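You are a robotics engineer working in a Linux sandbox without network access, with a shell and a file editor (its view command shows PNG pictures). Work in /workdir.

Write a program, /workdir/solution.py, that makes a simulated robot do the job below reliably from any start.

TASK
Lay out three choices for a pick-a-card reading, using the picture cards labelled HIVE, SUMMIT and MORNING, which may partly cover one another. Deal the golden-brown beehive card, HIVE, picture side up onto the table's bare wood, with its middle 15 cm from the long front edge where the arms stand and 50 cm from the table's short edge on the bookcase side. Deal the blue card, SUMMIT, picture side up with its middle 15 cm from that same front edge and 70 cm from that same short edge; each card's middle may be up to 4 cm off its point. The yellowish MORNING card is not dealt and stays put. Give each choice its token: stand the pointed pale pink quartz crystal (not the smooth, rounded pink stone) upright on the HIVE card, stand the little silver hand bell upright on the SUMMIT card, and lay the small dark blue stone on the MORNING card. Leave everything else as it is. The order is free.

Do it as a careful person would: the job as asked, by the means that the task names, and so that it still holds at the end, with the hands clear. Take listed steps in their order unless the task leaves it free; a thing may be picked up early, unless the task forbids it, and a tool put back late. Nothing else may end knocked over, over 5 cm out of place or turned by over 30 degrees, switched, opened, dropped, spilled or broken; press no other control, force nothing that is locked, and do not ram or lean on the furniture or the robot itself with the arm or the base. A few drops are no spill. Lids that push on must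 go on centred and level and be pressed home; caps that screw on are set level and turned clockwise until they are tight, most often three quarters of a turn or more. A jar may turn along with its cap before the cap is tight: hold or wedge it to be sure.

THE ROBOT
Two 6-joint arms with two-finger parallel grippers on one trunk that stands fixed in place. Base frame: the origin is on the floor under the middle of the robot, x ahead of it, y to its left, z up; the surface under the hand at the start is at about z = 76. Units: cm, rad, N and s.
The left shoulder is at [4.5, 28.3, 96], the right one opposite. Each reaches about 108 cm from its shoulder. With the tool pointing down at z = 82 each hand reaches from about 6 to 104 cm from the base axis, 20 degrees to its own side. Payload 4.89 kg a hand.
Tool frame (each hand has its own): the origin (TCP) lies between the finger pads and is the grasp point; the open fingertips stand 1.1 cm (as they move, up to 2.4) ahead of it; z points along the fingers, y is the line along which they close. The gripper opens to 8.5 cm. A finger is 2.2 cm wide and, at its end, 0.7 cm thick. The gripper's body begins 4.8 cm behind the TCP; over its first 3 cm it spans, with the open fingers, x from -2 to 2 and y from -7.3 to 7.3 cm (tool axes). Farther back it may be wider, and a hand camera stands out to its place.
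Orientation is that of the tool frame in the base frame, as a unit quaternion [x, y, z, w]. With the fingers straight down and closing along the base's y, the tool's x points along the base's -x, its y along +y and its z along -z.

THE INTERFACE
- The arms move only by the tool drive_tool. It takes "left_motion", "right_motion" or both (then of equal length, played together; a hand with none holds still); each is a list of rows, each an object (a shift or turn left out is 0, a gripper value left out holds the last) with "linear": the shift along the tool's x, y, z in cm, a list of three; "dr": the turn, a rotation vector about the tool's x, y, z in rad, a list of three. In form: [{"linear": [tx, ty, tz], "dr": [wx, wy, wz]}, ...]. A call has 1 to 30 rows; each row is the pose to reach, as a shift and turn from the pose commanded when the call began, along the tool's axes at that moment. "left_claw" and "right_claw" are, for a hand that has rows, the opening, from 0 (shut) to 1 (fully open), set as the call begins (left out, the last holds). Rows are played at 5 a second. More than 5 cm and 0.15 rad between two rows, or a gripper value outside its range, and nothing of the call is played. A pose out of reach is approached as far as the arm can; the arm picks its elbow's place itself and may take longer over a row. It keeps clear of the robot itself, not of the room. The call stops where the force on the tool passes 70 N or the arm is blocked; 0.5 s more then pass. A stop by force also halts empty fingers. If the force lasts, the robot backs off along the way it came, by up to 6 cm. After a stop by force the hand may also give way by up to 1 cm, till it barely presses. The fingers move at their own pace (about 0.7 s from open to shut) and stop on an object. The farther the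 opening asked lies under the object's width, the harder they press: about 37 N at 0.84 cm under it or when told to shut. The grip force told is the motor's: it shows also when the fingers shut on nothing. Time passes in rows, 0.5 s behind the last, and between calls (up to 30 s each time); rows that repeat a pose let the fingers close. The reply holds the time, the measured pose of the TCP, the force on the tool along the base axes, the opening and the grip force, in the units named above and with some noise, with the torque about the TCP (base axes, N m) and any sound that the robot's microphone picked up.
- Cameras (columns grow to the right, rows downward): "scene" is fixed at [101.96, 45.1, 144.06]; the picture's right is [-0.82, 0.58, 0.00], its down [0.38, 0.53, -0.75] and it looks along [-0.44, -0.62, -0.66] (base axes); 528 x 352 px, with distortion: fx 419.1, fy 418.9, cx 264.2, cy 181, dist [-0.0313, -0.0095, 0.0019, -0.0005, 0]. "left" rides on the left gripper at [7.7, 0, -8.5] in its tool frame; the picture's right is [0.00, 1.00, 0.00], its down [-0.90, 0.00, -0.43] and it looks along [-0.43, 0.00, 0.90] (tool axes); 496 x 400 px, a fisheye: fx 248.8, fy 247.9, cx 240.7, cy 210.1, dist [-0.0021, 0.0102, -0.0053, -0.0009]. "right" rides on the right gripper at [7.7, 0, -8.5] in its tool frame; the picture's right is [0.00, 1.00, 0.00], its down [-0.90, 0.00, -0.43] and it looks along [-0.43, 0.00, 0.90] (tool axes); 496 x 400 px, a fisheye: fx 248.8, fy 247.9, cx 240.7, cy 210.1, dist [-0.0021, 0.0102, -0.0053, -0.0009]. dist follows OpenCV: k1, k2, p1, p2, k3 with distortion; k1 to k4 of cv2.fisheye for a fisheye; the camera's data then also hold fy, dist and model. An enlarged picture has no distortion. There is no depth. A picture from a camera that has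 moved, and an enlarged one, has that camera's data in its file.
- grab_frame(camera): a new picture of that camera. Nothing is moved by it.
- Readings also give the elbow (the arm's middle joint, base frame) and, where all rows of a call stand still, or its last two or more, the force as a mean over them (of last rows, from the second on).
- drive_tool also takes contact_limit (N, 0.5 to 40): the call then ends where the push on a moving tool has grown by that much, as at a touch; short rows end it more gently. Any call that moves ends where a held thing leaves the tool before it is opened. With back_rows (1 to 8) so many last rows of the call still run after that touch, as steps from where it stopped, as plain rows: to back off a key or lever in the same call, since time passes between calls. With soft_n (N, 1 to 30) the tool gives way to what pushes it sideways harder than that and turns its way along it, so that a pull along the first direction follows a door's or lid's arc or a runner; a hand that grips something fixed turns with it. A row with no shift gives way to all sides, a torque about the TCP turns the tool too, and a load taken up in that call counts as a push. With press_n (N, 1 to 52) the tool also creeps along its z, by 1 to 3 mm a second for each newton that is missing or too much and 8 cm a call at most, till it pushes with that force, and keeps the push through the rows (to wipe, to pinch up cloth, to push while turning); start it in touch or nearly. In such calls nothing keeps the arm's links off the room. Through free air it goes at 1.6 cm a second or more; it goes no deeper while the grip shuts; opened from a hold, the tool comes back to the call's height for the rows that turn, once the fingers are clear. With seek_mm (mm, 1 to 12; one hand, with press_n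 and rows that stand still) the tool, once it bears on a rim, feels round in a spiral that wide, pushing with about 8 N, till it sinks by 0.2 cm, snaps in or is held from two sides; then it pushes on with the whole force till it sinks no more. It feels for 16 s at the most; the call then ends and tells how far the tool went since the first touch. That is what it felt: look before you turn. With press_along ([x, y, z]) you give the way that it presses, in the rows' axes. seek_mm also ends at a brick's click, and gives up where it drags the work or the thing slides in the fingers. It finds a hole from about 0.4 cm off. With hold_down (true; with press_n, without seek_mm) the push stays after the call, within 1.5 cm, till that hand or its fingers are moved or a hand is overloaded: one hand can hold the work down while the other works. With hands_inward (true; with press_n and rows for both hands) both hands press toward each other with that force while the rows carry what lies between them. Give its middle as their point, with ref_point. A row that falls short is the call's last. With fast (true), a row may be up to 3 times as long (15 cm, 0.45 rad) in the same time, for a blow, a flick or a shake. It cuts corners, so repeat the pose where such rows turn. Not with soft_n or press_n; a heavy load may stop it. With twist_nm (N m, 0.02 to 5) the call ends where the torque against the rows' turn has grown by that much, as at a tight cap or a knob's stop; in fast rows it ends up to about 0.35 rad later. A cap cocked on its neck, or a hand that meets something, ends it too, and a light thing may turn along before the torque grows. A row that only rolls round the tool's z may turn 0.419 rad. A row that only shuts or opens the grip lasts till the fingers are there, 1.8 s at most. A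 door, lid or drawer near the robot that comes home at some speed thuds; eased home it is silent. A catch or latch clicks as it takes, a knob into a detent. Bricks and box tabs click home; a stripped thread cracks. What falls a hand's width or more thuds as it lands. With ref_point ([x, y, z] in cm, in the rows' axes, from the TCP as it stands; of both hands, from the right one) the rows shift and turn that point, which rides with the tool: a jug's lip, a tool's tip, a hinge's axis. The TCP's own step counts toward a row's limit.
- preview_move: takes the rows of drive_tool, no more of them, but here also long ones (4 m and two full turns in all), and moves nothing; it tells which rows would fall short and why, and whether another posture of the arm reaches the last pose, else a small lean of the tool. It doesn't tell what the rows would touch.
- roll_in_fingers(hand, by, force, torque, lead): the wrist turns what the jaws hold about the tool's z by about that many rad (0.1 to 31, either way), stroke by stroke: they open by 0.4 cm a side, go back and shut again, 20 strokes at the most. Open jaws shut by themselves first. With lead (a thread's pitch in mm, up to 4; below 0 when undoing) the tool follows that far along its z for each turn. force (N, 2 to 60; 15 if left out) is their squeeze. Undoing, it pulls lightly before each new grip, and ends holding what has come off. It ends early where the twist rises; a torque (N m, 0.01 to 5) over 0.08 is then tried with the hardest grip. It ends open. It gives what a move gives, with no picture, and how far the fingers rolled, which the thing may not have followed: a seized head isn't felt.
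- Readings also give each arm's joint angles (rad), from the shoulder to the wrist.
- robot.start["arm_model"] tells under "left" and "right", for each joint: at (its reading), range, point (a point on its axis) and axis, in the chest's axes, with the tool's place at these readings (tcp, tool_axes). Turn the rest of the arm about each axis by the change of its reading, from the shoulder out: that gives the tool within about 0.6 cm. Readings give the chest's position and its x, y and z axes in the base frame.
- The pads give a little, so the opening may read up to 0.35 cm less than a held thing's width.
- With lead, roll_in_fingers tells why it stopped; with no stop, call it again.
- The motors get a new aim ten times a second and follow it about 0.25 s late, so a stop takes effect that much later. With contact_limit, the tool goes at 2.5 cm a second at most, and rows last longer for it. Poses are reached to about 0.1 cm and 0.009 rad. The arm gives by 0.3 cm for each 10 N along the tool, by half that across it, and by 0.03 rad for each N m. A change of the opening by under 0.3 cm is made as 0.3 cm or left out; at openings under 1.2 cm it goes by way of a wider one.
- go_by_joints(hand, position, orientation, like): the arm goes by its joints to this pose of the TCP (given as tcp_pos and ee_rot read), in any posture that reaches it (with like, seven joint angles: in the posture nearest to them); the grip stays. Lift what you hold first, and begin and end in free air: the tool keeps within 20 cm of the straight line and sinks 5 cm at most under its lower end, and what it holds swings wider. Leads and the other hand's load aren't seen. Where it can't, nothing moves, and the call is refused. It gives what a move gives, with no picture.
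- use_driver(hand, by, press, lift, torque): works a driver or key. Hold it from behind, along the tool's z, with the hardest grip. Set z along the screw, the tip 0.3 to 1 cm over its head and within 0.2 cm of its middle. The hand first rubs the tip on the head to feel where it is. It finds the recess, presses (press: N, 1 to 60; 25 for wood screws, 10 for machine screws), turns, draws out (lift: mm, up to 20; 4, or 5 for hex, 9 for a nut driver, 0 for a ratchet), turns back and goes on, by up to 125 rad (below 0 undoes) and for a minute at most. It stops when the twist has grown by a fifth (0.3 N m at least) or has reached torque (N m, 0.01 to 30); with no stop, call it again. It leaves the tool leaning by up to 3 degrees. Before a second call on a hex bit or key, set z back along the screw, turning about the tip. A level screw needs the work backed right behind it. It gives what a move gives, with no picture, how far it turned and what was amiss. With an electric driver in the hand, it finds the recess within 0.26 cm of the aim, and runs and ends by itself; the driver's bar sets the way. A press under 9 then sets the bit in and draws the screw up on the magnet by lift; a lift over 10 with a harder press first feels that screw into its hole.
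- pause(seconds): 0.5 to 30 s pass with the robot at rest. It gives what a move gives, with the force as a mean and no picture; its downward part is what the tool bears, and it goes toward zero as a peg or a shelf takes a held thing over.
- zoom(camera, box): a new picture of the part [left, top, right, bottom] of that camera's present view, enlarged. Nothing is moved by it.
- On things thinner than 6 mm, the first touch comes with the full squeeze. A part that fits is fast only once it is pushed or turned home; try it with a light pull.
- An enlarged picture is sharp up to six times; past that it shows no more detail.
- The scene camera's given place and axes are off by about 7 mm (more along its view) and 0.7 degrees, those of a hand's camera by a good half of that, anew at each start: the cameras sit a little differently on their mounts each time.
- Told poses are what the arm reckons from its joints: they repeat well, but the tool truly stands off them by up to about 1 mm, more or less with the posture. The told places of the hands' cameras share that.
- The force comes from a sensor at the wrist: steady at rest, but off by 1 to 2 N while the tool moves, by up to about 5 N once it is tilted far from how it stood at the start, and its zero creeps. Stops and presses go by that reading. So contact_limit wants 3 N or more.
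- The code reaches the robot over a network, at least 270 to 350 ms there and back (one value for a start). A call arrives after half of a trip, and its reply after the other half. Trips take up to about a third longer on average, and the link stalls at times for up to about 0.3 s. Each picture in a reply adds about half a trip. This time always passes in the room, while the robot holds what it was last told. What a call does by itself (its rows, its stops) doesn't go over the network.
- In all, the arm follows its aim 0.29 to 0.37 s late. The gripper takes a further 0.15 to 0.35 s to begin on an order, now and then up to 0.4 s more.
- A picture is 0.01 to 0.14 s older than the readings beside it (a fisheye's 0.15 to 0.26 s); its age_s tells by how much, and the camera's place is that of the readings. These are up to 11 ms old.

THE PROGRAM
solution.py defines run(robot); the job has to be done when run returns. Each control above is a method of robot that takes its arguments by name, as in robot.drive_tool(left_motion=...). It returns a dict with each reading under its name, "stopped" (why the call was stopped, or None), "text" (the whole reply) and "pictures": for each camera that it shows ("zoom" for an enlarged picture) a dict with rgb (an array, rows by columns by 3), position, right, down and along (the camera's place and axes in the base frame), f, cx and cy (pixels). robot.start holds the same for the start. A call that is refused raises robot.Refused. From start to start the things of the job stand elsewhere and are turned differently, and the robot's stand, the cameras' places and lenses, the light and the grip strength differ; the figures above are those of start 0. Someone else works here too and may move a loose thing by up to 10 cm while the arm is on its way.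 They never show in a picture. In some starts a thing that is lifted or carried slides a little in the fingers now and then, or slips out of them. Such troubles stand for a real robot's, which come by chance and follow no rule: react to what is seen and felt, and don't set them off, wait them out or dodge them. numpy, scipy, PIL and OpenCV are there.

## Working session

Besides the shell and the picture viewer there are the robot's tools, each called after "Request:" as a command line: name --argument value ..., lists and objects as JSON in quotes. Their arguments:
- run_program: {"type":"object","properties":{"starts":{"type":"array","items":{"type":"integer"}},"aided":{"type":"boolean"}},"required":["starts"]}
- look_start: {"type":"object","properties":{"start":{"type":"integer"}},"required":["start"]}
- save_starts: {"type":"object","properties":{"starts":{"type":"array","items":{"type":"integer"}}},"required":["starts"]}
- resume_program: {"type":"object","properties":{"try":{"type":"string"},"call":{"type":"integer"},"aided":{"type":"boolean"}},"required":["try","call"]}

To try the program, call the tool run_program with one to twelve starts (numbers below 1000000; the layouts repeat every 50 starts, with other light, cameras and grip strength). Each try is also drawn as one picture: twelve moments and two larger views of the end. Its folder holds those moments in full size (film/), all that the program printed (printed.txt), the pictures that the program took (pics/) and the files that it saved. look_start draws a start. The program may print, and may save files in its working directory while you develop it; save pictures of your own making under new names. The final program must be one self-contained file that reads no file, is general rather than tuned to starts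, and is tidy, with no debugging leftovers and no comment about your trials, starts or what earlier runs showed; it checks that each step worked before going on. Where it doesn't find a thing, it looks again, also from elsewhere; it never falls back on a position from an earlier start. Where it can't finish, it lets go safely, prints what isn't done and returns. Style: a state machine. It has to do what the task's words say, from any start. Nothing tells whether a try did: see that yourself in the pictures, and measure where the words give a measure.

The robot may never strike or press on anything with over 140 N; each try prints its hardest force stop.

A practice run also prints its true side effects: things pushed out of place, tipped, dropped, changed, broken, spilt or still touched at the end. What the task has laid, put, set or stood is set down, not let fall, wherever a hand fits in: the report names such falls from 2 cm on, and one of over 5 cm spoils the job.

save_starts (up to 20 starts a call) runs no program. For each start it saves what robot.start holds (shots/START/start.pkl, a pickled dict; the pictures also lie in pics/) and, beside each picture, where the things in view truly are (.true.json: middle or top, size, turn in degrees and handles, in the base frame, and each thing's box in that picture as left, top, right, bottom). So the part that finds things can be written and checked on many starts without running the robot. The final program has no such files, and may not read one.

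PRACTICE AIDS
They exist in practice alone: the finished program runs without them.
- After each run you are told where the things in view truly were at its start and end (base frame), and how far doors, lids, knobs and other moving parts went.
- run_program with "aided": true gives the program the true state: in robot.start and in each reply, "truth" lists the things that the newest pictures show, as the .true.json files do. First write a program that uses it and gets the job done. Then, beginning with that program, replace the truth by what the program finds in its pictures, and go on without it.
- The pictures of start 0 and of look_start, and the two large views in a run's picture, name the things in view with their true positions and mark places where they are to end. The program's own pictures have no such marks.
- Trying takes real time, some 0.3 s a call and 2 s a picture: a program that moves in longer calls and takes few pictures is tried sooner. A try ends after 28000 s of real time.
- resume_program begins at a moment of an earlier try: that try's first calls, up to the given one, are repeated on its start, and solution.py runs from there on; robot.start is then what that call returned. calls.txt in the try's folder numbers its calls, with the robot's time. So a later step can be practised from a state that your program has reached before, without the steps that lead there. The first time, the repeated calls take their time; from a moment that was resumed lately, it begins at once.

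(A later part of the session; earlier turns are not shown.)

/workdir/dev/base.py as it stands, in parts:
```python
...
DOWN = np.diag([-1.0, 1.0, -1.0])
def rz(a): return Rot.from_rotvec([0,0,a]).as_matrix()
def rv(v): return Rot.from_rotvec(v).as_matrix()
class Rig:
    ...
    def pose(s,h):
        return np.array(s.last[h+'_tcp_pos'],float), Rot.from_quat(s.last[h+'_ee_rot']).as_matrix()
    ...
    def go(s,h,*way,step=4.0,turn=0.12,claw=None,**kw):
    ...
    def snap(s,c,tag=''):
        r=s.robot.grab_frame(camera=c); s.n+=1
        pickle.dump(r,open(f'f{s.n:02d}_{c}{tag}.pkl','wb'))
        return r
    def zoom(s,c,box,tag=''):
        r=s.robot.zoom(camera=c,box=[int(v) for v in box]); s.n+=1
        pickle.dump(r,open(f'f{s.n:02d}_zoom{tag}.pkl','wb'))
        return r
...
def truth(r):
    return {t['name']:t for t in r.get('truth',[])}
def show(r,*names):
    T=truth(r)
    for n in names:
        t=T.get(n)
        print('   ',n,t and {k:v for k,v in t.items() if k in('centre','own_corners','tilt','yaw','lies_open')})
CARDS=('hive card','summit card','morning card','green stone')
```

```bash
cd /workdir; ls -R runs/003_start0 | head -80; cat runs/003_start0/printed.txt | head -70; cat runs/003_start0/calls.txt | cut -c1-200 | head
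cat > dev/mont.py <<'E'
import sys,cv2,numpy as np
out=sys.argv[1]; cols=int(sys.argv[2]); fs=sys.argv[3:]
ims=[]
for f in fs:
    i=cv2.imread(f); c=np.zeros((496,528,3),np.uint8); i=i[:496,:528]; c[:i.shape[0],:i.shape[1]]=i
    cv2.putText(c,'/'.join(f.split('/')[-3:]),(3,12),0,0.42,(0,255,0),1); ims.append(c)
while len(ims)%cols: ims.append(ims[0]*0)
cv2.imwrite(out,np.vstack([np.hstack(ims[i:i+cols]) for i in range(0,len(ims),cols)]))
E
python3 dev/mont.py dev/out/a.png 3 runs/003_start0/pics/*zoom*.png
```

```text
runs/003_start0:
calls.txt
f01_left.pkl
f02_zoom.pkl
f03_left.pkl
f04_zoom.pkl
f05_left.pkl
f06_zoom.pkl
f07_right.pkl
f08_zoom.pkl
f09_right.pkl
f10_zoom.pkl
f11_right.pkl
f12_zoom.pkl
f13_right.pkl
f14_zoom.pkl
f15_right.pkl
f16_zoom.pkl
f17_right.pkl
f18_zoom.pkl
film
film.png
pics
printed.txt
solution.py

runs/003_start0/film:
00_0s.png
01_5s.png
02_5s.png
03_13s.png
04_19s.png
05_19s.png
06_24s.png
07_24s.png
08_30s.png
09_35s.png
10_35s.png
11_39s.png

runs/003_start0/pics:
000_left.json
000_left.png
000_right.json
000_right.png
000_scene.json
000_scene.png
002_left.json
002_left.png
003_zoom.json
003_zoom.png
005_left.json
005_left.png
007_zoom.json
007_zoom.png
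009_left.json
009_left.png
010_zoom.json
010_zoom.png
014_right.json
014_right.png
015_zoom.json
015_zoom.png
018_right.json
018_right.png
019_zoom.json
019_zoom.png
023_right.json
023_right.png
024_zoom.json
024_zoom.png
026_right.json
026_right.png
027_zoom.json
027_zoom.png
031_right.json
031_right.png
032_zoom.json
032_zoom.png
035_right.json
['hive card', 'bare table edge', 'summit card', 'quartz crystal', 'hand bell', 'blue stone', 'morning card', 'bottle cap', 'purple stone', 'trust card', 'moss card', 'rain card', 'shelter card', 'ember card', 'frost card']
go left 2.0 [72.02, 7.97, 98.01] F [-0.4, -0.5, 0.4] gap 8.52 0.0 None []
t: 2.0
left_tcp_pos: [72.02, 7.97, 98.01]
left_ee_rot: [0.001, 1.0, 0.001, -0.001]
left_contact_force: [-0.4, -0.5, 0.4]
left_wrist_torque: [0.05, -0.03, 0.04]
left_finger_gap: 8.52
left_finger_force: 0.0
left_joint angles: [0.295, 0.623, 0.0, 1.161, 1.782, 1.571, 0.293]
left_elbow: [29.51, 34.08, 130.51]
right_tcp_pos: [54.19, -26.6, 107.94]
right_ee_rot: [0.001, 1.0, 0.0, 0.0]
right_contact_force: [0.2, -1.0, -0.3]
right_wrist_torque: [0.13, 0.03, 0.01]
right_finger_gap: 8.52
right_finger_force: 0.1
right_joint angles: [0.042, 0.002, 0.0, 1.731, 1.733, 1.571, 0.042]
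right_elbow: [6.09, -41.31, 138.5]
left joints allow a turn about the tool's z of: [3.316, -2.618]
chest position: [-0.02, 0.03, 96.0]
chest axes: [[1.0, -0.0001, 0.0], [0.0001, 1.0, 0.0], [0.0, 0.0, 1.0]]
{'position': array([ 64.37,   7.97, 106.47]), 'right': array([ 0.0031,  1.    , -0.0019]), 'down': array([ 0.9028, -0.002 ,  0.4301]), 'along': array([ 0.4301, -0.0031, -0.9028]), 'f': 402.9, 'cx': 247.1, 'cy': 167.7, 'age_s': 0.231, 'rgb': (496, 496, 3)}
1.62 times; it has an f, cx and cy of its own
go left 4.9 [83.94, 7.01, 98.06] F [0.4, -0.4, 0.1] gap 8.52 0.1 None []
{'position': array([ 76.29,   7.  , 106.53]), 'right': array([ 0.0031,  1.    , -0.0016]), 'down': array([ 0.9027, -0.0021,  0.4301]), 'along': array([ 0.4301, -0.0027, -0.9027]), 'f': 398.1, 'cx': 227.5, 'cy': 339.9, 'age_s': 0.245, 'rgb': (496, 496, 3)}
go left 9.0 [66.05, 11.97, 83.88] F [0.3, -0.1, 1.7] gap 8.52 0.0 None []
{'position': array([55.32, 11.89, 87.6 ]), 'right': array([-0.0032,  1.    , -0.0054]), 'down': array([0.5837, 0.0063, 0.8119]), 'along': array([ 8.119e-01, -6.000e-04, -5.837e-01]), 'f': 371.9, 'cx': 325.0, 'cy': 113.3, 'age_s': 0.238, 'rgb': (496, 496, 3)}
go left 12.7 [59.97, 34.86, 105.08] F [0.2, -0.6, -0.1] gap 8.52 0.1 None []
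go right 16.0 [71.02, -17.75, 90.04] F [-0.3, 0.2, 0.2] gap 8.52 0.1 None []
{'position': array([ 63.4 , -17.75,  98.63]), 'right': array([ 0.0027,  1.    , -0.001 ]), 'down': array([ 0.9028, -0.002 ,  0.43  ]), 'along': array([ 0.43  , -0.0021, -0.9028]), 'f': 1067.1, 'cx': 246.4, 'cy': 271.2, 'age_s': 0.213, 'rgb': (496, 496, 3)}
go right 19.4 [63.03, -17.71, 85.98] F [-0.1, 0.3, 0.9] gap 8.52 0.2 None []
{'position': array([ 53.27, -17.72,  91.92]), 'right': array([ 0.0022,  1.    , -0.    ]), 'down': array([ 0.7382, -0.0016,  0.6746]), 'along': array([ 0.6746, -0.0015, -0.7382]), 'f': 1030.2, 'cx': 246.5, 'cy': 30.9, 'age_s': 0.212, 'rgb': (496, 496, 3)}
go right 22.1 [62.95, -17.62, 91.96] F [0.1, 0.0, -0.1] gap 8.52 0.0 None []
go right 24.4 [89.37, -18.55, 89.91] F [-0.5, 0.3, 0.2] gap 8.52 0.1 None []
{'position': array([ 81.72, -18.59,  98.43]), 'right': array([8.0e-04, 1.0e+00, 1.5e-03]), 'down': array([ 0.9029, -0.0013,  0.4298]), 'along': array([ 0.4298,  0.001 , -0.9029]), 'f': 1069.5, 'cx': 250.9, 'cy': 234.4, 'age_s': 0.229, 'rgb': (496, 496, 3)}
go right 27.1 [81.37, -18.66, 86.05] F [0.3, 0.0, 1.0] gap 8.52 0.1 None []
{'position': array([ 71.56, -18.65,  91.89]), 'right': array([ 1.2e-03,  1.0e+00, -8.0e-04]), 'down': array([ 7.324e-01, -4.000e-04,  6.808e-01]), 'along': array([ 0.6808, -0.0014, -0.7324]), 'f': 1017.0, 'cx': 246.5, 'cy': -11.6, 'age_s': 0.237, 'rgb': (496, 496, 3)}
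go right 29.9 [81.54, -18.53, 91.94] F [0.4, 0.0, -0.5] gap 8.52 0.0 None []
go right 32.8 [43.31, -17.16, 90.11] F [0.1, 0.1, 0.1] gap 8.52 0.1 None []
{'position': array([ 35.72, -17.16,  98.7 ]), 'right': array([0.001 , 1.    , 0.0014]), 'down': array([ 0.9043, -0.0014,  0.4269]), 'along': array([ 4.269e-01,  8.000e-04, -9.043e-01]), 'f': 1067.1, 'cx': 250.9, 'cy': 280.0, 'age_s': 0.205, 'rgb': (496, 496, 3)}
go right 35.5 [35.38, -17.21, 86.01] F [0.2, 0.1, 0.9] gap 8.52 0.2 None []
{'position': array([ 25.68, -17.18,  92.  ]), 'right': array([ 0.0022,  1.    , -0.0062]), 'down': array([0.7399, 0.0026, 0.6727]), 'along': array([ 0.6728, -0.006 , -0.7399]), 'f': 1046.0, 'cx': 244.2, 'cy': 55.4, 'age_s': 0.226, 'rgb': (496, 496, 3)}
go right 38.1 [35.45, -17.23, 91.99] F [0.9, 0.4, -0.3] gap 8.52 0.0 None []
right hand would fall short: row 1 (row 1: joint 3 at its end (1 is at the shoulder); short by 12.6 cm and 0.0 rad; no clear posture reaches the last pose from here)
1 2.0 s drive_tool
2 2.4 s grab_frame
3 3.0 s zoom
4 4.9 s drive_tool
5 5.3 s grab_frame
6 5.9 s zoom
7 9.0 s drive_tool
8 9.5 s grab_frame
9 10.0 s zoom
10 12.7 s drive_tool
```

View /workdir/dev/out/a.png

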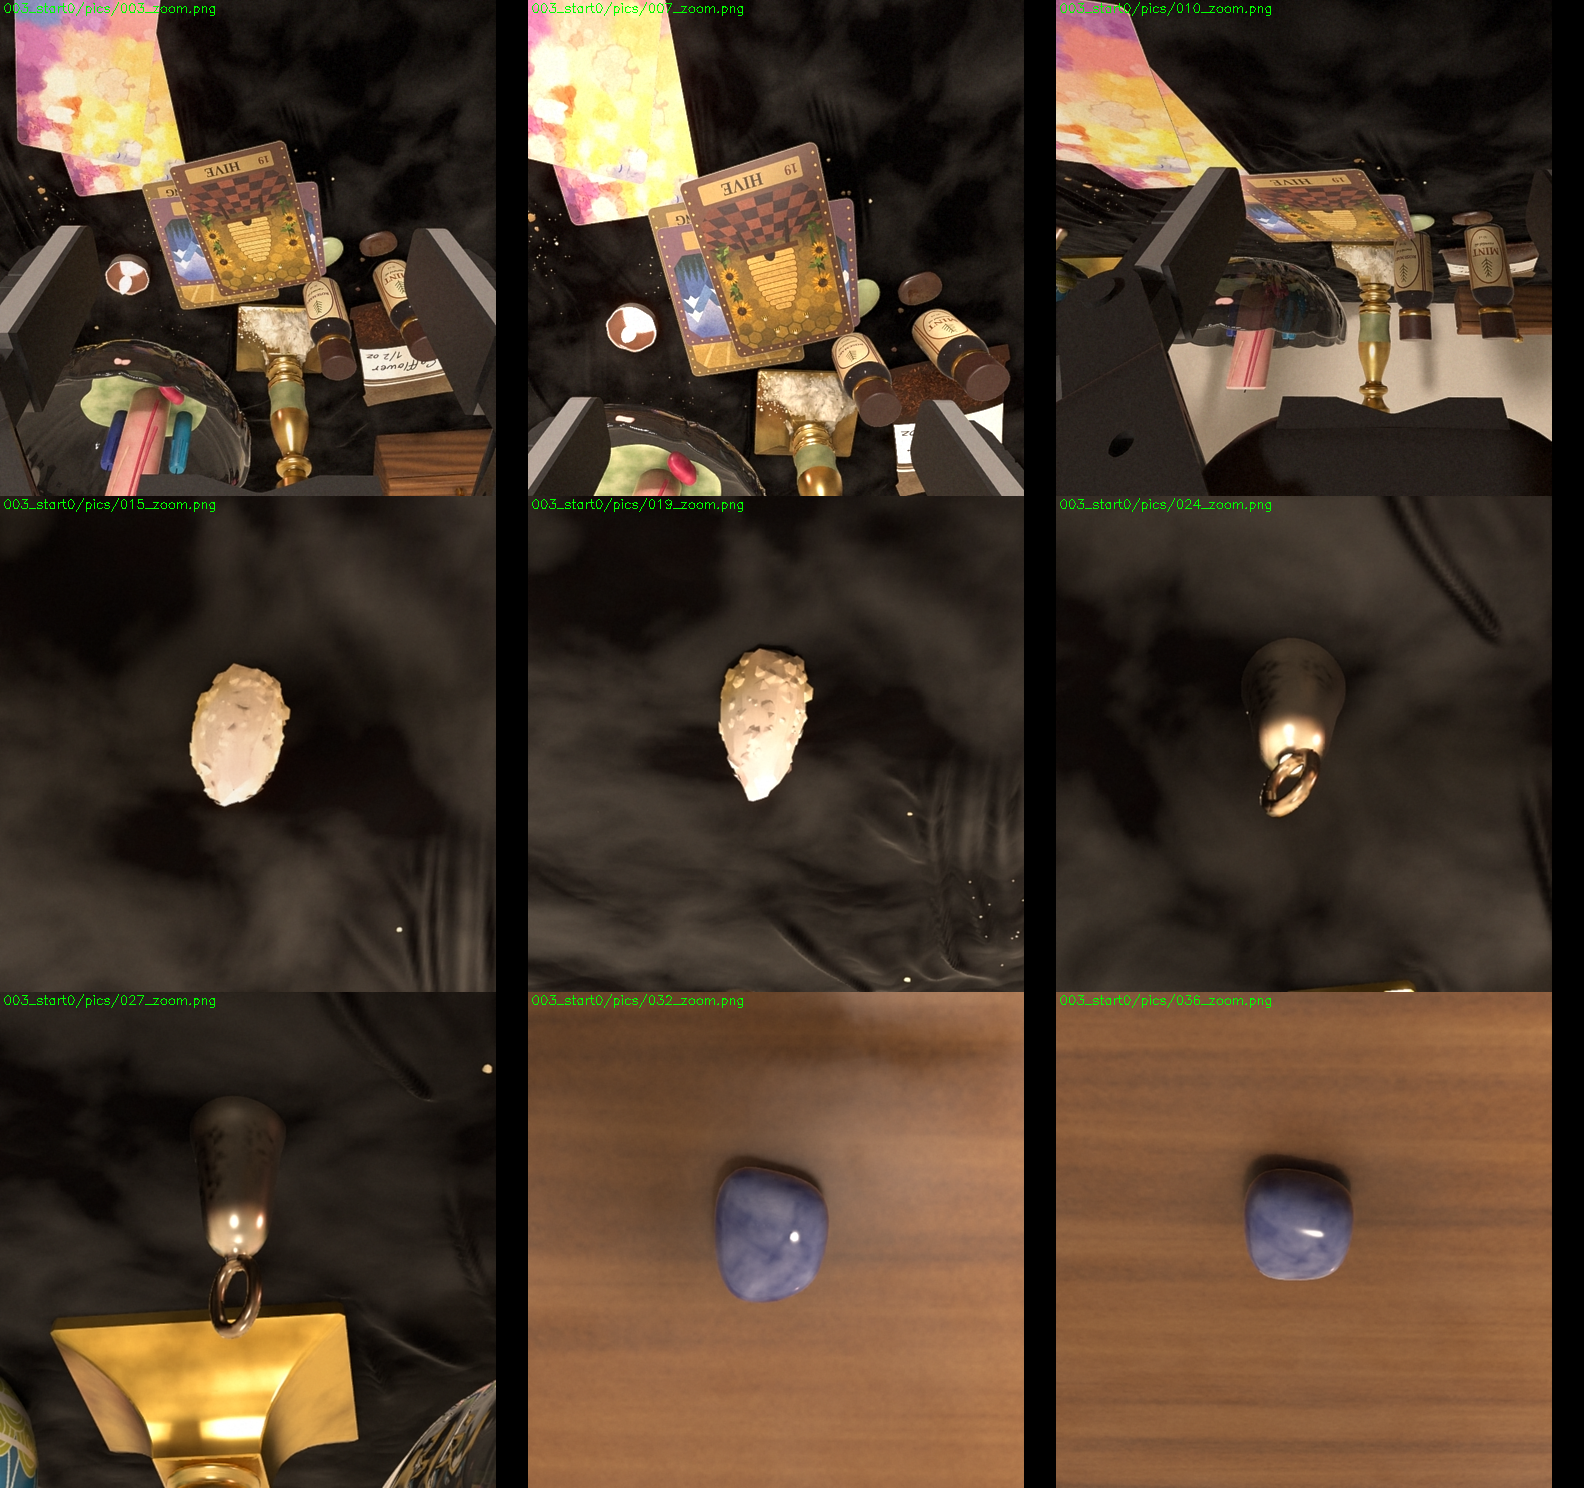

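```bash
cd /workdir; cat > dev/e2.py <<'E'
def run(robot):
    g=Rig(robot)
    for claw in (0.0,0.3,0.6,1.0):
        g.go('left',([50,25,80],DOWN),claw=claw)
        g.go('left',([50,25,76.5],DOWN),step=0.2,contact_limit=4)
        r=robot.pause(seconds=0.5); print(claw,r['left_tcp_pos'],r['left_contact_force'],r['left_finger_gap'])
        g.go('left',([50,25,80],DOWN))
    R=rz(0.29)@DOWN
    g.go('left',([60,15,84],R),([79.3,6.6,82],R),claw=0.45)
    show(g.snap('left'),*CARDS)
    g.go('left',([79.3,6.6,77],R),step=0.2,contact_limit=3)
    show(g.snap('left'),*CARDS)
    g.zoom('scene',[130,220,330,350])
    for d in ([-3,1,0],[-5,2.5,0],[-8,4,0],[-8,3,0],[-9.6,1.4,0]):
        p,_=g.pose('left')
        g.go('left',(p+d,R),step=0.6,press_n=4)
        show(g.snap('left'),*CARDS,'marbled breathe card')
    p,_=g.pose('left')
    g.go('left',(p+[0,0,15],R))
    show(g.snap('left'),*CARDS)
E
cat dev/base.py dev/e2.py > solution.py
```

```text
(no output)
```

Request:
run_program --starts '[0]' --aided true

```text
start 0: the program ran to its end; ended at 65 s after 33 calls; force stops 0; side effects: none; picture: runs/004_start0/film.png
truly, at the start (base frame, cm): hive card middle [84.6, 8.1, 76.8], its own corners [[76.4, 10.7, 77.1], [79.2, 1.5, 76.3], [92.8, 5.5, 76.4], [90.0, 14.8, 77.1]], 100% lying open; bare table edge top [48.5, 0.0, 76.0], turned -90.0 degrees; summit card middle [85.9, 7.3, 76.6], its own corners [[79.9, 13.5, 77.2], [82.3, -0.5, 76.1], [91.9, 1.2, 76.1], [89.4, 15.1, 77.1]], 100% lying open; quartz crystal middle [73.0, -17.7, 77.5], turned -16.0 degrees; hand bell middle [91.4, -18.6, 78.8], turned -11.0 degrees; blue stone middle [45.4, -17.2, 76.8], turned -6.0 degrees; morning card middle [87.0, 5.1, 76.1], its own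 corners [[79.1, 8.6, 76.0], [80.9, -1.0, 76.1], [94.8, 1.6, 76.0], [93.1, 11.1, 76.0]], 100% lying open; bottle cap middle [90.1, 21.4, 83.5], turned -70.0 degrees; purple stone middle [72.5, 41.0, 77.0], turned 145.0 degrees; trust card middle [72.0, -42.6, 76.9], its own corners [[64.8, -37.9, 76.8], [65.0, -47.6, 76.8], [79.2, -47.3, 76.9], [79.0, -37.6, 76.9]], 100% lying open; moss card middle [72.0, -42.5, 76.8], its own corners [[64.8, -37.8, 76.8], [65.0, -47.5, 76.8], [79.2, -47.2, 76.8], [79.0, -37.5, 76.8]], 100% lying open; rain card middle [71.5, 40.9, 76.1], its own corners [[64.1, 45.3, 76.1], [64.7, 35.6, 76.1], [78.9, 36.6, 76.1], [78.2, 46.3, 76.1]], 100% lying open; shelter card middle [71.4, 41.1, 76.2], its own corners [[64.0, 45.5, 76.1], [64.6, 35.8, 76.1], [78.8, 36.7, 76.1], [78.2, 46.4, 76.1]], 100% lying open; ember card middle [71.9, -42.5, 76.5], its own corners [[64.7, -37.8, 76.4], [64.9, -47.5, 76.4], [79.1, -47.2, 76.5], [78.9, -37.5, 76.4]], 100% lying open; frost card middle [72.0, -42.5, 76.3], its own corners [[64.8, -37.7, 76.2], [65.0, -47.4, 76.2], [79.2, -47.2, 76.2], [79.0, -37.5, 76.2]], 100% lying open; bottle cap middle [92.2, 15.0, 83.5], turned -56.0 degrees
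truly, at the end (base frame, cm): hive card middle [51.0, 20.2, 76.2], its own corners [[42.7, 22.5, 76.0], [45.8, 13.3, 76.2], [59.3, 17.8, 76.1], [56.2, 27.0, 76.0]], 100% lying open; bare table edge top [48.5, 0.0, 76.0], turned -90.0 degrees; summit card middle [53.2, 17.7, 76.1], its own corners [[48.9, 25.2, 76.0], [47.8, 11.0, 76.2], [57.4, 10.3, 76.1], [58.5, 24.4, 76.0]], 100% lying open; quartz crystal middle [73.0, -17.7, 77.5], turned -16.0 degrees; hand bell middle [91.4, -18.6, 78.8], turned -11.0 degrees; blue stone middle [45.4, -17.2, 76.8], turned -6.0 degrees; morning card middle [53.4, 14.4, 76.1], its own corners [[47.3, 20.4, 76.0], [45.6, 10.8, 76.1], [59.6, 8.4, 76.0], [61.3, 18.0, 76.0]], 100% lying open; marbled breathe card middle [47.9, 6.2, 76.0], its own corners [[40.3, 2.2, 76.0], [48.8, -2.4, 76.0], [55.5, 10.2, 76.0], [46.9, 14.7, 76.0]], 100% lying open; marbled begin card middle [47.0, 2.5, 76.1], its own corners [[38.6, 1.0, 76.0], [45.4, -6.0, 76.0], [55.5, 4.0, 76.0], [48.7, 10.9, 76.2]], 100% lying open; rain card middle [71.5, 40.9, 76.1], its own corners [[64.1, 45.3, 76.1], [64.7, 35.6, 76.1], [78.9, 36.6, 76.1], [78.2, 46.3, 76.1]], 100% lying open; shelter card middle [71.4, 41.1, 76.2], its own corners [[64.0, 45.5, 76.1], [64.6, 35.8, 76.1], [78.8, 36.7, 76.1], [78.2, 46.4, 76.1]], 100% lying open; purple stone middle [72.5, 41.0, 77.0], turned 145.0 degrees; trust card middle [72.0, -42.6, 76.9], its own corners [[64.8, -37.9, 76.8], [65.0, -47.6, 76.8], [79.2, -47.3, 76.9], [79.0, -37.6, 76.9]], 100% lying open; moss card middle [72.0, -42.5, 76.8], its own corners [[64.8, -37.8, 76.8], [65.0, -47.5, 76.8], [79.2, -47.2, 76.8], [79.0, -37.5, 76.8]], 100% lying open; breeze card middle [72.0, -42.5, 76.8], its own corners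 [[64.7, -37.9, 76.7], [65.0, -47.6, 76.7], [79.2, -47.2, 76.7], [78.9, -37.5, 76.7]], 100% lying open; tide card middle [72.0, -42.5, 76.6], its own corners [[64.8, -37.8, 76.6], [65.0, -47.5, 76.6], [79.2, -47.2, 76.6], [79.0, -37.5, 76.6]], 100% lying open
: [71.0, 9.7, 76.1], 'own_corners': [[65.1, 15.9, 76.0], [63.1, 6.4, 76.2], [76.9, 3.5, 76.0], [79.0, 13.0, 76.0]], 'lies_open': 1.0}
    green stone {'centre': [87.7, 14.6, 76.4], 'yaw': -52.0, 'tilt': 0}
    marbled breathe card {'centre': [64.3, 1.7, 76.0], 'own_corners': [[56.2, -1.3, 76.0], [64.1, -6.9, 76.0], [72.4, 4.6, 76.0], [64.5, 10.3, 76.0]], 'lies_open': 1.0}
go left 56.6 [55.31, 17.1, 78.43] F [1.6, -1.4, 3.1] gap 3.79 0.6 None []
    hive card {'centre': [60.7, 18.7, 76.1], 'own_corners': [[52.5, 21.2, 76.0], [55.4, 11.9, 76.1], [68.9, 16.2, 76.1], [66.0, 25.4, 76.0]], 'lies_open': 1.0}
    summit card {'centre': [62.8, 16.2, 76.1], 'own_corners': [[58.7, 23.7, 76.0], [57.3, 9.6, 76.2], [66.9, 8.7, 76.1], [68.3, 22.8, 76.0]], 'lies_open': 1.0}
    morning card {'centre': [63.0, 12.9, 76.1], 'own_corners': [[57.0, 19.0, 76.0], [55.1, 9.5, 76.2], [69.1, 6.8, 76.0], [70.9, 16.3, 76.0]], 'lies_open': 1.0}
    green stone {'centre': [87.7, 14.6, 76.4], 'yaw': -52.0, 'tilt': 0}
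    marbled breathe card {'centre': [56.6, 4.7, 76.0], 'own_corners': [[48.7, 1.5, 76.0], [56.8, -3.9, 76.0], [64.6, 8.0, 76.0], [56.5, 13.3, 76.0]], 'lies_open': 1.0}
go left 61.6 [45.72, 18.56, 78.41] F [1.1, -0.6, 3.0] gap 3.79 0.4 None []
    hive card {'centre': [51.1, 20.1, 76.1], 'own_corners': [[42.8, 22.5, 76.0], [45.9, 13.3, 76.1], [59.4, 17.8, 76.1], [56.3, 27.0, 76.0]], 'lies_open': 1.0}
    summit card {'centre': [53.2, 17.7, 76.1], 'own_corners': [[48.9, 25.2, 76.0], [47.8, 11.0, 76.2], [57.5, 10.2, 76.1], [58.6, 24.4, 76.0]], 'lies_open': 1.0}
    morning card {'centre': [53.5, 14.4, 76.1], 'own_corners': [[47.3, 20.4, 76.0], [45.6, 10.8, 76.2], [59.6, 8.3, 76.0], [61.3, 17.9, 76.0]], 'lies_open': 1.0}
    green stone None
    marbled breathe card {'centre': [47.9, 6.2, 76.0], 'own_corners': [[40.3, 2.2, 76.0], [48.8, -2.4, 76.0], [55.5, 10.1, 76.0], [46.9, 14.7, 76.0]], 'lies_open': 1.0}
go left 63.9 [45.68, 18.56, 93.31] F [0.4, -0.1, -0.6] gap 3.79 0.1 None []
    hive card {'centre': [51.0, 20.2, 76.2], 'own_corners': [[42.7, 22.5, 76.0], [45.8, 13.3, 76.2], [59.3, 17.8, 76.1], [56.2, 27.0, 76.0]], 'lies_open': 1.0}
    summit card {'centre': [53.2, 17.7, 76.1], 'own_corners': [[48.9, 25.2, 76.0], [47.8, 11.0, 76.2], [57.4, 10.3, 76.1], [58.5, 24.4, 76.0]], 'lies_open': 1.0}
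    morning card {'centre': [53.4, 14.4, 76.1], 'own_corners': [[47.3, 20.4, 76.0], [45.6, 10.8, 76.1], [59.6, 8.4, 76.0], [61.3, 18.0, 76.0]], 'lies_open': 1.0}
    green stone None
```

```bash
cd /workdir; head -45 runs/004_start0/printed.txt | sed "s/'own_corners'//; s/'lies_open'//; s/'centre'//"; python3 dev/mont.py dev/out/a.png 3 $(ls runs/004_start0/pics/*.png | tail -n +4)
```

```text
go left 2.6 [49.99, 24.99, 80.01] F [0.5, -0.7, 0.1] gap 0.0 29.7 None []
go left 5.6 [50.03, 24.97, 78.38] F [1.0, -0.6, 0.4] gap 0.0 29.9 stopped in row 10 (left hand): the force on the tool changed by as much as was asked; the commanded pose now lies on the row's line, as far along as the tool got []
0.0 [50.03, 24.98, 78.38] [0.7, -0.5, 0.3] 0.0
go left 8.2 [49.96, 25.02, 79.98] F [-0.1, -0.3, -0.5] gap 0.0 29.7 None []
go left 10.0 [50.05, 24.94, 79.98] F [-0.3, -0.8, -0.8] gap 2.59 0.1 None []
go left 13.1 [50.0, 25.02, 78.41] F [0.2, -0.7, 0.8] gap 2.59 0.0 stopped in row 11 (left hand): the force on the tool changed by as much as was asked; the commanded pose now lies on the row's line, as far along as the tool got []
0.3 [49.99, 25.02, 78.41] [0.0, -0.8, 0.3] 2.59
go left 15.7 [49.98, 25.01, 79.95] F [-0.2, -0.6, 0.3] gap 2.59 0.0 None []
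go left 17.5 [50.06, 24.96, 80.03] F [0.0, -0.7, -1.0] gap 5.09 0.0 None []
go left 20.8 [50.02, 25.0, 78.08] F [0.2, -0.5, 0.5] gap 5.09 0.0 stopped in row 12 (left hand): the force on the tool changed by as much as was asked; the commanded pose now lies on the row's line, as far along as the tool got []
0.6 [50.01, 25.0, 78.08] [0.0, -0.5, 0.3] 5.09
go left 23.3 [50.0, 25.01, 79.97] F [0.0, -1.1, -0.8] gap 5.09 0.1 None []
go left 25.1 [49.99, 24.98, 80.01] F [0.2, -1.1, -0.3] gap 8.47 0.1 None []
go left 29.5 [50.04, 24.98, 77.11] F [0.4, -0.3, 0.6] gap 8.52 0.4 stopped in row 18 (left hand): the force on the tool changed by as much as was asked; the commanded pose now lies on the row's line, as far along as the tool got []
1.0 [50.03, 24.98, 77.11] [0.3, -0.3, 0.7] 8.47
go left 32.0 [49.93, 25.02, 79.95] F [-0.5, -0.2, -0.2] gap 8.47 0.0 None []
go left 35.0 [79.22, 6.4, 81.86] F [0.3, -0.4, -0.5] gap 3.79 0.0 None []
    hive card {: [84.6, 8.1, 76.8], : [[76.4, 10.7, 77.1], [79.2, 1.5, 76.3], [92.8, 5.5, 76.4], [90.0, 14.8, 77.1]], : 1.0}
    summit card {: [85.9, 7.3, 76.6], : [[79.9, 13.5, 77.2], [82.3, -0.5, 76.1], [91.9, 1.2, 76.1], [89.4, 15.1, 77.1]], : 1.0}
    morning card {: [87.0, 5.1, 76.1], : [[79.1, 8.6, 76.0], [80.9, -1.0, 76.1], [94.8, 1.6, 76.0], [93.1, 11.1, 76.0]], : 1.0}
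    green stone {: [87.7, 14.6, 76.4], 'yaw': -52.0, 'tilt': 0}
go left 40.5 [79.35, 6.59, 78.52] F [0.1, -0.4, 2.5] gap 3.79 0.0 stopped in row 20 (left hand): the force on the tool changed by as much as was asked; the commanded pose now lies on the row's line, as far along as the tool got []
    hive card {: [84.6, 8.1, 77.0], : [[76.5, 10.8, 76.1], [79.2, 1.5, 76.1], [92.8, 5.5, 77.4], [89.9, 14.7, 78.5]], : 1.0}
    summit card {: [85.8, 7.3, 76.9], : [[79.8, 13.4, 77.3], [82.3, -0.5, 76.1], [91.9, 1.2, 76.6], [89.3, 15.0, 78.4]], : 1.0}
    morning card {: [87.0, 5.1, 76.0], : [[79.1, 8.6, 76.0], [80.9, -1.0, 76.1], [94.9, 1.6, 76.0], [93.1, 11.1, 76.0]], : 1.0}
    green stone {: [87.7, 14.6, 76.4], 'yaw': -52.0, 'tilt': 0}
go left 43.9 [76.33, 7.55, 78.4] F [1.3, -0.8, 3.1] gap 3.79 1.1 None []
    hive card {: [81.6, 9.1, 77.1], : [[73.5, 11.6, 76.0], [76.5, 2.3, 76.1], [89.8, 6.6, 78.2], [86.7, 15.8, 78.8]], : 1.0}
    summit card {: [83.1, 8.2, 77.1], : [[77.3, 14.4, 76.4], [79.6, 0.4, 76.1], [89.1, 2.0, 77.4], [86.6, 15.9, 78.7]], : 1.0}
    morning card {: [84.2, 6.1, 76.0], : [[76.3, 9.4, 76.0], [78.3, -0.1, 76.1], [92.2, 2.8, 76.0], [90.2, 12.3, 76.0]], : 1.0}
    green stone {: [87.7, 14.6, 76.4], 'yaw': -52.0, 'tilt': 0}
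    marbled breathe card {: [72.4, -2.5, 76.0], : [[64.3, 0.3, 76.0], [66.8, -9.0, 76.0], [80.5, -5.4, 76.0], [78.0, 4.0, 76.0]], : 1.0}
go left 47.5 [71.37, 10.01, 78.42] F [1.3, -1.8, 3.2] gap 3.79 0.5 None []
    hive card {: [76.8, 11.5, 76.6], : [[68.6, 14.0, 76.0], [71.5, 4.8, 76.1], [84.9, 9.0, 77.6], [82.0, 18.3, 77.3]], : 1.0}
    summit card {: [78.4, 10.2, 76.7], : [[73.1, 16.9, 76.0], [74.2, 2.7, 76.1], [83.9, 3.5, 77.2], [82.6, 17.7, 77.4]], : 1.0}
    morning card {: [79.3, 7.0, 76.5], : [[72.2, 11.9, 76.0], [72.2, 2.2, 76.1], [86.4, 2.2, 76.8], [86.3, 11.8, 77.7]], : 1.0}
    green stone {: [87.7, 14.6, 76.4], 'yaw': -52.0, 'tilt': 0}
    marbled breathe card {: [69.5, -1.7, 76.0], : [[60.9, -1.5, 76.0], [66.3, -9.6, 76.0], [78.1, -1.8, 76.0], [72.8, 6.3, 76.0]], : 1.0}
go left 52.1 [63.29, 14.1, 78.39] F [1.0, -0.7, 2.8] gap 3.79 0.1 None []
    hive card {: [68.8, 15.6, 76.1], : [[60.6, 18.2, 76.0], [63.4, 8.9, 76.1], [77.0, 12.9, 76.1], [74.2, 22.2, 76.0]], : 1.0}
    summit card {: [70.9, 13.0, 76.1], : [[66.8, 20.6, 76.0], [65.2, 6.5, 76.2], [74.9, 5.4, 76.1], [76.5, 19.5, 76.0]], : 1.0}
    morning card {: [71.0, 9.7, 76.1], : [[65.1, 15.9, 76.0], [63.1, 6.4, 76.2], [76.9, 3.5, 76.0], [79.0, 13.0, 76.0]], : 1.0}
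    green stone {: [87.7, 14.6, 76.4], 'yaw': -52.0, 'tilt': 0}
    marbled breathe card {: [64.3, 1.7, 76.0], : [[56.2, -1.3, 76.0], [64.1, -6.9, 76.0], [72.4, 4.6, 76.0], [64.5, 10.3, 76.0]], : 1.0}
go left 56.6 [55.31, 17.1, 78.43] F [1.6, -1.4, 3.1] gap 3.79 0.6 None []
```

View /workdir/dev/out/a.png

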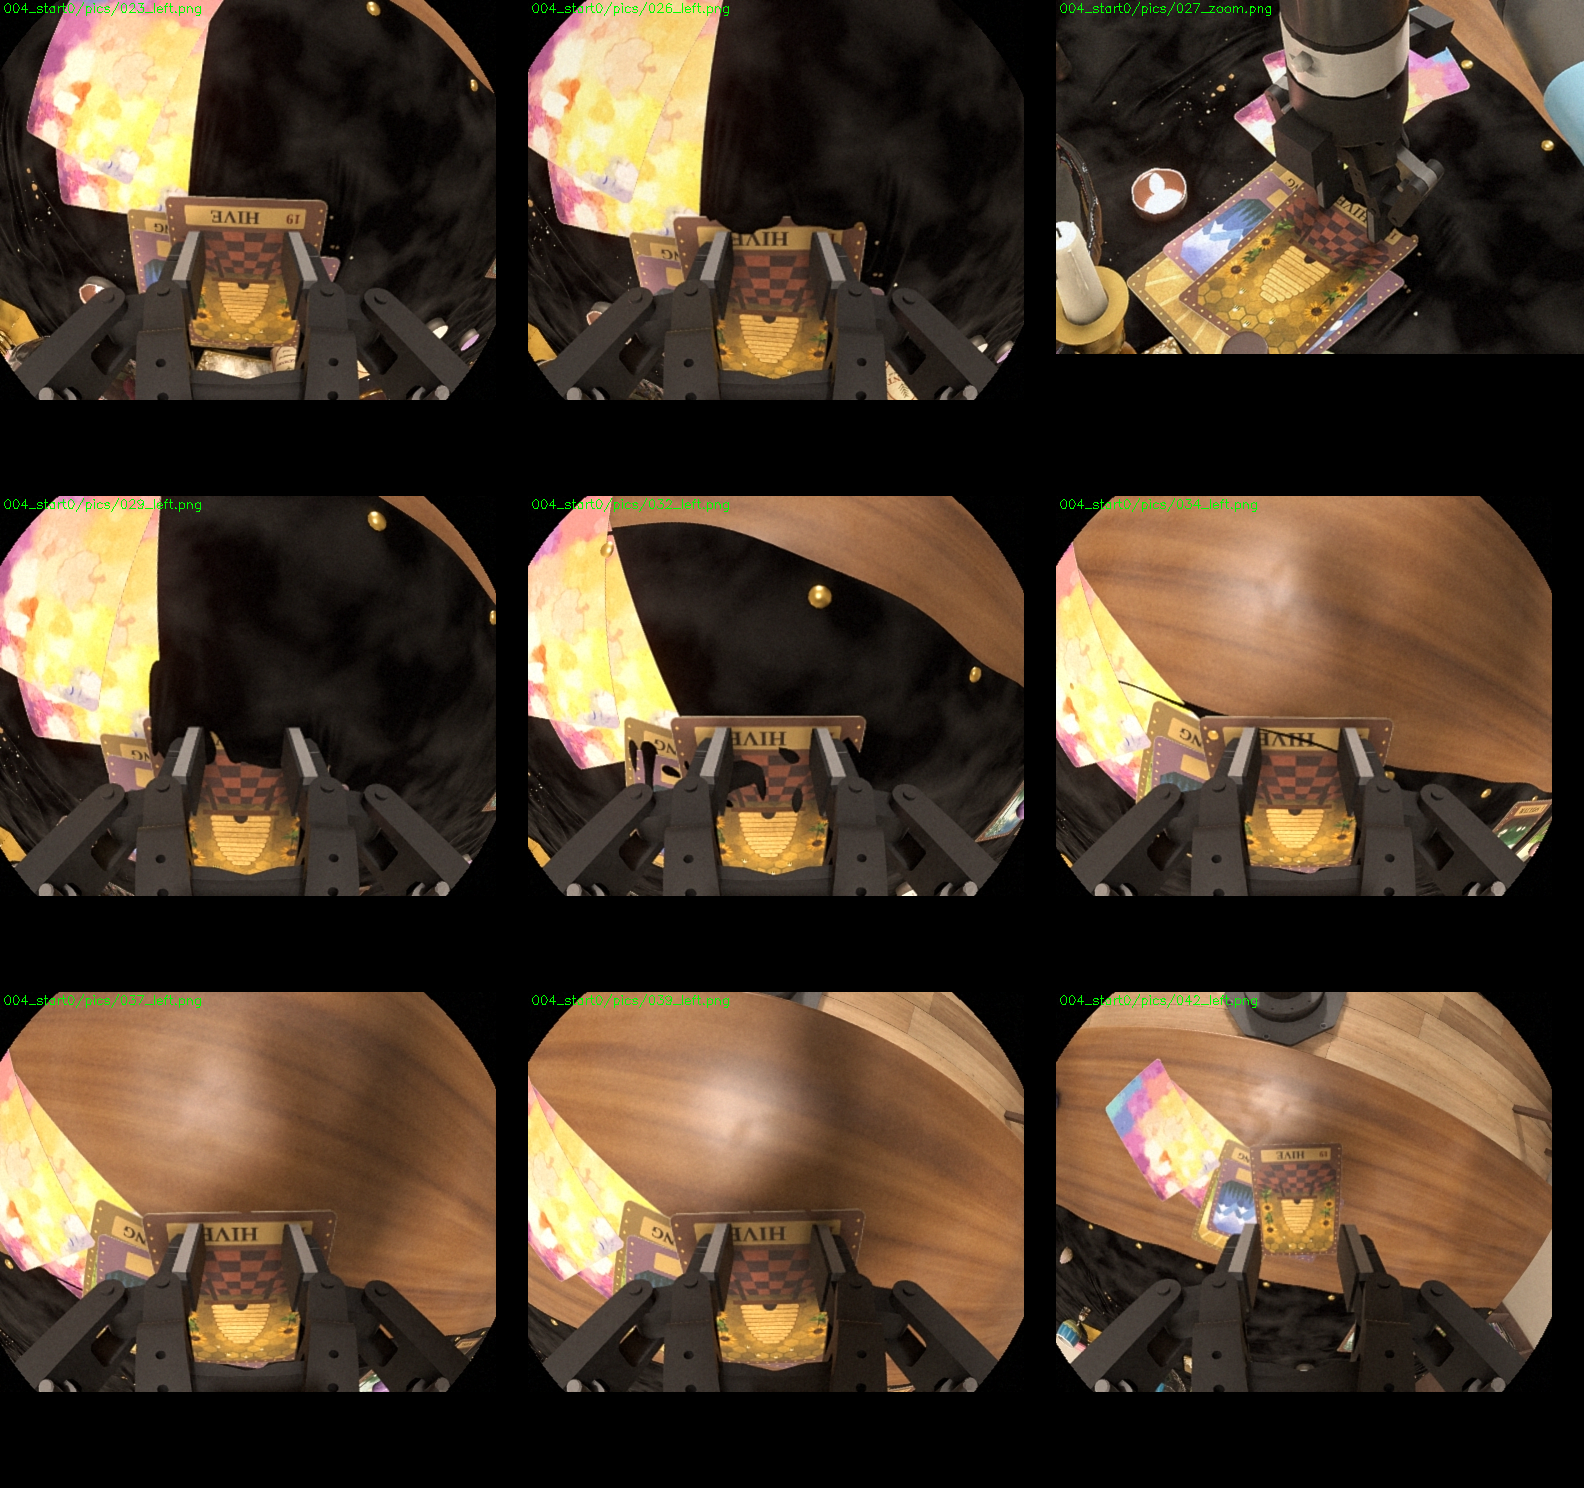

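```bash
cd /workdir; cat >> dev/base.py <<'E'
ALL=CARDS+('marbled breathe card','marbled begin card')
def show(r,*names):
    T=truth(r)
    for n in names:
        t=T.get(n)
        if t: print('    ',n[:15],t['centre'],t.get('own_corners') or (t['yaw'],t['tilt']))
E
cat > dev/e3.py <<'E'
def run(robot):
    g=Rig(robot)
    def pull(spot,ds,lean):
        # lean: direction in which the hand leans back
        lean=np.array(lean,float); lean/=np.linalg.norm(lean)
        yaw=np.arctan2(-lean[1],-lean[0])
        R=rz(yaw)@rv([0,-0.3,0])@DOWN
        tip=R@np.array([1.1,0,2.4])
        s=np.array([*spot,76.0])-tip
        g.go('left',(s+[0,0,8],R),(s+[0,0,2],R),claw=0.04)
        g.go('left',(s+[0,0,-0.5],R),step=0.15,contact_limit=3)
        show(g.snap('left'),*ALL)
        for d in ds:
            p,_=g.pose('left')
            g.go('left',(p+[*d,0],R),step=0.5,press_n=3,press_along=(R.T@[0,0,-1]).tolist())
            show(g.snap('left'),*ALL)
        p,_=g.pose('left')
        g.go('left',(p+[0,0,3],R),([76,12,95],DOWN))
        r=g.snap('left'); show(r,*ALL); return r
    r=pull([77.5,10.0],[(-2,1.5),(-4,3),(-8,6)],[-1,0.6])
    c=np.array(truth(r)['hive card']['centre'])
    g.go('left',([c[0],c[1],80],DOWN),claw=0.5)
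    g.go('left',([c[0],c[1],77],DOWN),step=0.15,contact_limit=3)
    p,_=g.pose('left')
    g.go('left',([51,20,p[2]],DOWN),step=0.8,press_n=3)
    g.go('left',([51,20,84],DOWN),([76,12,95],DOWN))
    r=g.snap('left'); show(r,*ALL)
    C=np.array(truth(r)['summit card']['own_corners'])[:,:2]
    u=(C[1]-C[0])/14.2; v=(C[3]-C[0])/9.7
    pull(C[0]+0.9*u+0.9*v,[(-2,1.5),(-4,3),(-8,6)],[-1,0.8])
E
cat dev/base.py dev/e3.py > solution.py
```

```text
(no output)
```

Request:
run_program --starts '[0]' --aided true

```text
start 0: the program ran to its end; ended at 60 s after 27 calls; force stops 0; side effects: none; picture: runs/005_start0/film.png
truly, at the start (base frame, cm): hive card middle [84.6, 8.1, 76.8], its own corners [[76.4, 10.7, 77.1], [79.2, 1.5, 76.3], [92.8, 5.5, 76.4], [90.0, 14.8, 77.1]], 100% lying open; bare table edge top [48.5, 0.0, 76.0], turned -90.0 degrees; summit card middle [85.9, 7.3, 76.6], its own corners [[79.9, 13.5, 77.2], [82.3, -0.5, 76.1], [91.9, 1.2, 76.1], [89.4, 15.1, 77.1]], 100% lying open; quartz crystal middle [73.0, -17.7, 77.5], turned -16.0 degrees; hand bell middle [91.4, -18.6, 78.8], turned -11.0 degrees; blue stone middle [45.4, -17.2, 76.8], turned -6.0 degrees; morning card middle [87.0, 5.1, 76.1], its own corners [[79.1, 8.6, 76.0], [80.9, -1.0, 76.1], [94.8, 1.6, 76.0], [93.1, 11.1, 76.0]], 100% lying open; bottle cap middle [90.1, 21.4, 83.5], turned -70.0 degrees; purple stone middle [72.5, 41.0, 77.0], turned 145.0 degrees; trust card middle [72.0, -42.6, 76.9], its own corners [[64.8, -37.9, 76.8], [65.0, -47.6, 76.8], [79.2, -47.3, 76.9], [79.0, -37.6, 76.9]], 100% lying open; moss card middle [72.0, -42.5, 76.8], its own corners [[64.8, -37.8, 76.8], [65.0, -47.5, 76.8], [79.2, -47.2, 76.8], [79.0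, -37.5, 76.8]], 100% lying open; rain card middle [71.5, 40.9, 76.1], its own corners [[64.1, 45.3, 76.1], [64.7, 35.6, 76.1], [78.9, 36.6, 76.1], [78.2, 46.3, 76.1]], 100% lying open; shelter card middle [71.4, 41.1, 76.2], its own corners [[64.0, 45.5, 76.1], [64.6, 35.8, 76.1], [78.8, 36.7, 76.1], [78.2, 46.4, 76.1]], 100% lying open; ember card middle [71.9, -42.5, 76.5], its own corners [[64.7, -37.8, 76.4], [64.9, -47.5, 76.4], [79.1, -47.2, 76.5], [78.9, -37.5, 76.4]], 100% lying open; frost card middle [72.0, -42.5, 76.3], its own corners [[64.8, -37.7, 76.2], [65.0, -47.4, 76.2], [79.2, -47.2, 76.2], [79.0, -37.5, 76.2]], 100% lying open; bottle cap middle [92.2, 15.0, 83.5], turned -56.0 degrees
truly, at the end (base frame, cm): hive card middle [50.9, 20.0, 76.1], its own corners [[42.9, 23.3, 76.0], [45.0, 13.8, 76.0], [58.8, 16.8, 76.0], [56.8, 26.3, 76.0]], 100% lying open; bare table edge top [48.5, 0.0, 76.0], turned -90.0 degrees; summit card middle [66.9, 22.1, 76.0], its own corners [[58.3, 22.5, 76.0], [69.6, 14.0, 76.0], [75.4, 21.7, 76.0], [64.1, 30.3, 76.0]], 100% lying open; quartz crystal middle [73.0, -17.7, 77.5], turned -16.0 degrees; hand bell middle [91.4, -18.6, 78.8], turned -11.0 degrees; blue stone middle [45.4, -17.2, 76.8], turned -6.0 degrees; morning card middle [87.0, 5.1, 76.1], its own corners [[79.1, 8.6, 76.0], [80.9, -1.0, 76.1], [94.8, 1.6, 76.0], [93.1, 11.1, 76.0]], 100% lying open; bottle cap middle [92.2, 15.0, 83.5], turned -56.0 degrees; bottle cap middle [90.1, 21.4, 83.5], turned -70.0 degrees; green stone middle [87.7, 14.6, 76.4], turned -52.0 degrees; white taper candle middle [98.7, 11.6, 93.8], turned -90.0 degrees; rosemary oil bottle middle [92.2, 15.0, 80.0], turned -56.0 degrees; jasper chip middle [86.7, 19.7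, 76.3], turned -70.0 degrees; mint oil bottle middle [90.1, 21.4, 80.0], turned -70.0 degrees; marbled breathe card middle [74.4, -2.7, 76.0], its own corners [[66.7, 1.1, 76.0], [68.1, -8.5, 76.0], [82.1, -6.5, 76.0], [80.7, 3.1, 76.0]], 100% lying open; marbled begin card middle [71.4, -4.1, 76.1], its own corners [[65.5, 2.1, 76.0], [63.4, -7.4, 76.0], [77.3, -10.4, 76.0], [79.3, -0.9, 76.1]], 100% lying open
, 76.1] [[79.1, 8.6, 76.0], [80.9, -1.0, 76.1], [94.8, 1.6, 76.0], [93.1, 11.1, 76.0]]
     green stone [87.7, 14.6, 76.4] (-52.0, 0)
     marbled breathe [74.4, -2.7, 76.0] [[66.7, 1.1, 76.0], [68.1, -8.5, 76.0], [82.1, -6.5, 76.0], [80.7, 3.1, 76.0]]
     marbled begin c [71.4, -4.1, 76.1] [[65.5, 2.1, 76.0], [63.4, -7.4, 76.0], [77.3, -10.4, 76.0], [79.3, -0.9, 76.1]]
go left 50.4 [67.98, 16.51, 78.7] F [0.4, -1.3, 4.2] gap 0.36 0.1 None []
     hive card [50.9, 20.0, 76.1] [[42.9, 23.3, 76.0], [45.0, 13.8, 76.0], [58.8, 16.8, 76.0], [56.8, 26.3, 76.0]]
     summit card [74.9, 16.6, 76.4] [[66.4, 16.5, 76.0], [78.2, 8.6, 76.8], [83.5, 16.7, 77.0], [71.7, 24.6, 76.0]]
     morning card [87.0, 5.1, 76.1] [[79.1, 8.6, 76.0], [80.9, -1.0, 76.1], [94.8, 1.6, 76.0], [93.1, 11.1, 76.0]]
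     green stone [87.7, 14.6, 76.4] (-52.0, 0)
     marbled breathe [74.4, -2.7, 76.0] [[66.7, 1.1, 76.0], [68.1, -8.5, 76.0], [82.1, -6.5, 76.0], [80.7, 3.1, 76.0]]
     marbled begin c [71.4, -4.1, 76.1] [[65.5, 2.1, 76.0], [63.4, -7.4, 76.0], [77.3, -10.4, 76.0], [79.3, -0.9, 76.1]]
go left 56.0 [59.91, 22.45, 78.68] F [1.2, -1.2, 2.8] gap 0.36 0.0 None []
     hive card [50.9, 20.0, 76.1] [[42.9, 23.3, 76.0], [45.0, 13.8, 76.0], [58.8, 16.8, 76.0], [56.8, 26.3, 76.0]]
     summit card [66.9, 22.1, 76.0] [[58.3, 22.5, 76.0], [69.7, 14.0, 76.0], [75.5, 21.7, 76.0], [64.1, 30.2, 76.0]]
     morning card [87.0, 5.1, 76.1] [[79.1, 8.6, 76.0], [80.9, -1.0, 76.1], [94.8, 1.6, 76.0], [93.1, 11.1, 76.0]]
     green stone [87.7, 14.6, 76.4] (-52.0, 0)
     marbled breathe [74.4, -2.7, 76.0] [[66.7, 1.1, 76.0], [68.1, -8.5, 76.0], [82.1, -6.5, 76.0], [80.7, 3.1, 76.0]]
     marbled begin c [71.4, -4.1, 76.1] [[65.5, 2.1, 76.0], [63.4, -7.4, 76.0], [77.3, -10.4, 76.0], [79.3, -0.9, 76.1]]
go left 59.1 [75.94, 12.14, 95.07] F [0.4, -1.0, -0.2] gap 0.36 0.0 None []
     hive card [50.9, 20.0, 76.1] [[42.9, 23.3, 76.0], [45.0, 13.8, 76.0], [58.8, 16.8, 76.0], [56.8, 26.3, 76.0]]
     summit card [66.9, 22.1, 76.0] [[58.3, 22.5, 76.0], [69.6, 14.0, 76.0], [75.4, 21.7, 76.0], [64.1, 30.3, 76.0]]
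     morning card [87.0, 5.1, 76.1] [[79.1, 8.6, 76.0], [80.9, -1.0, 76.1], [94.8, 1.6, 76.0], [93.1, 11.1, 76.0]]
     green stone [87.7, 14.6, 76.4] (-52.0, 0)
     marbled breathe [74.4, -2.7, 76.0] [[66.7, 1.1, 76.0], [68.1, -8.5, 76.0], [82.1, -6.5, 76.0], [80.7, 3.1, 76.0]]
     marbled begin c [71.4, -4.1, 76.1] [[65.5, 2.1, 76.0], [63.4, -7.4, 76.0], [77.3, -10.4, 76.0], [79.3, -0.9, 76.1]]
```

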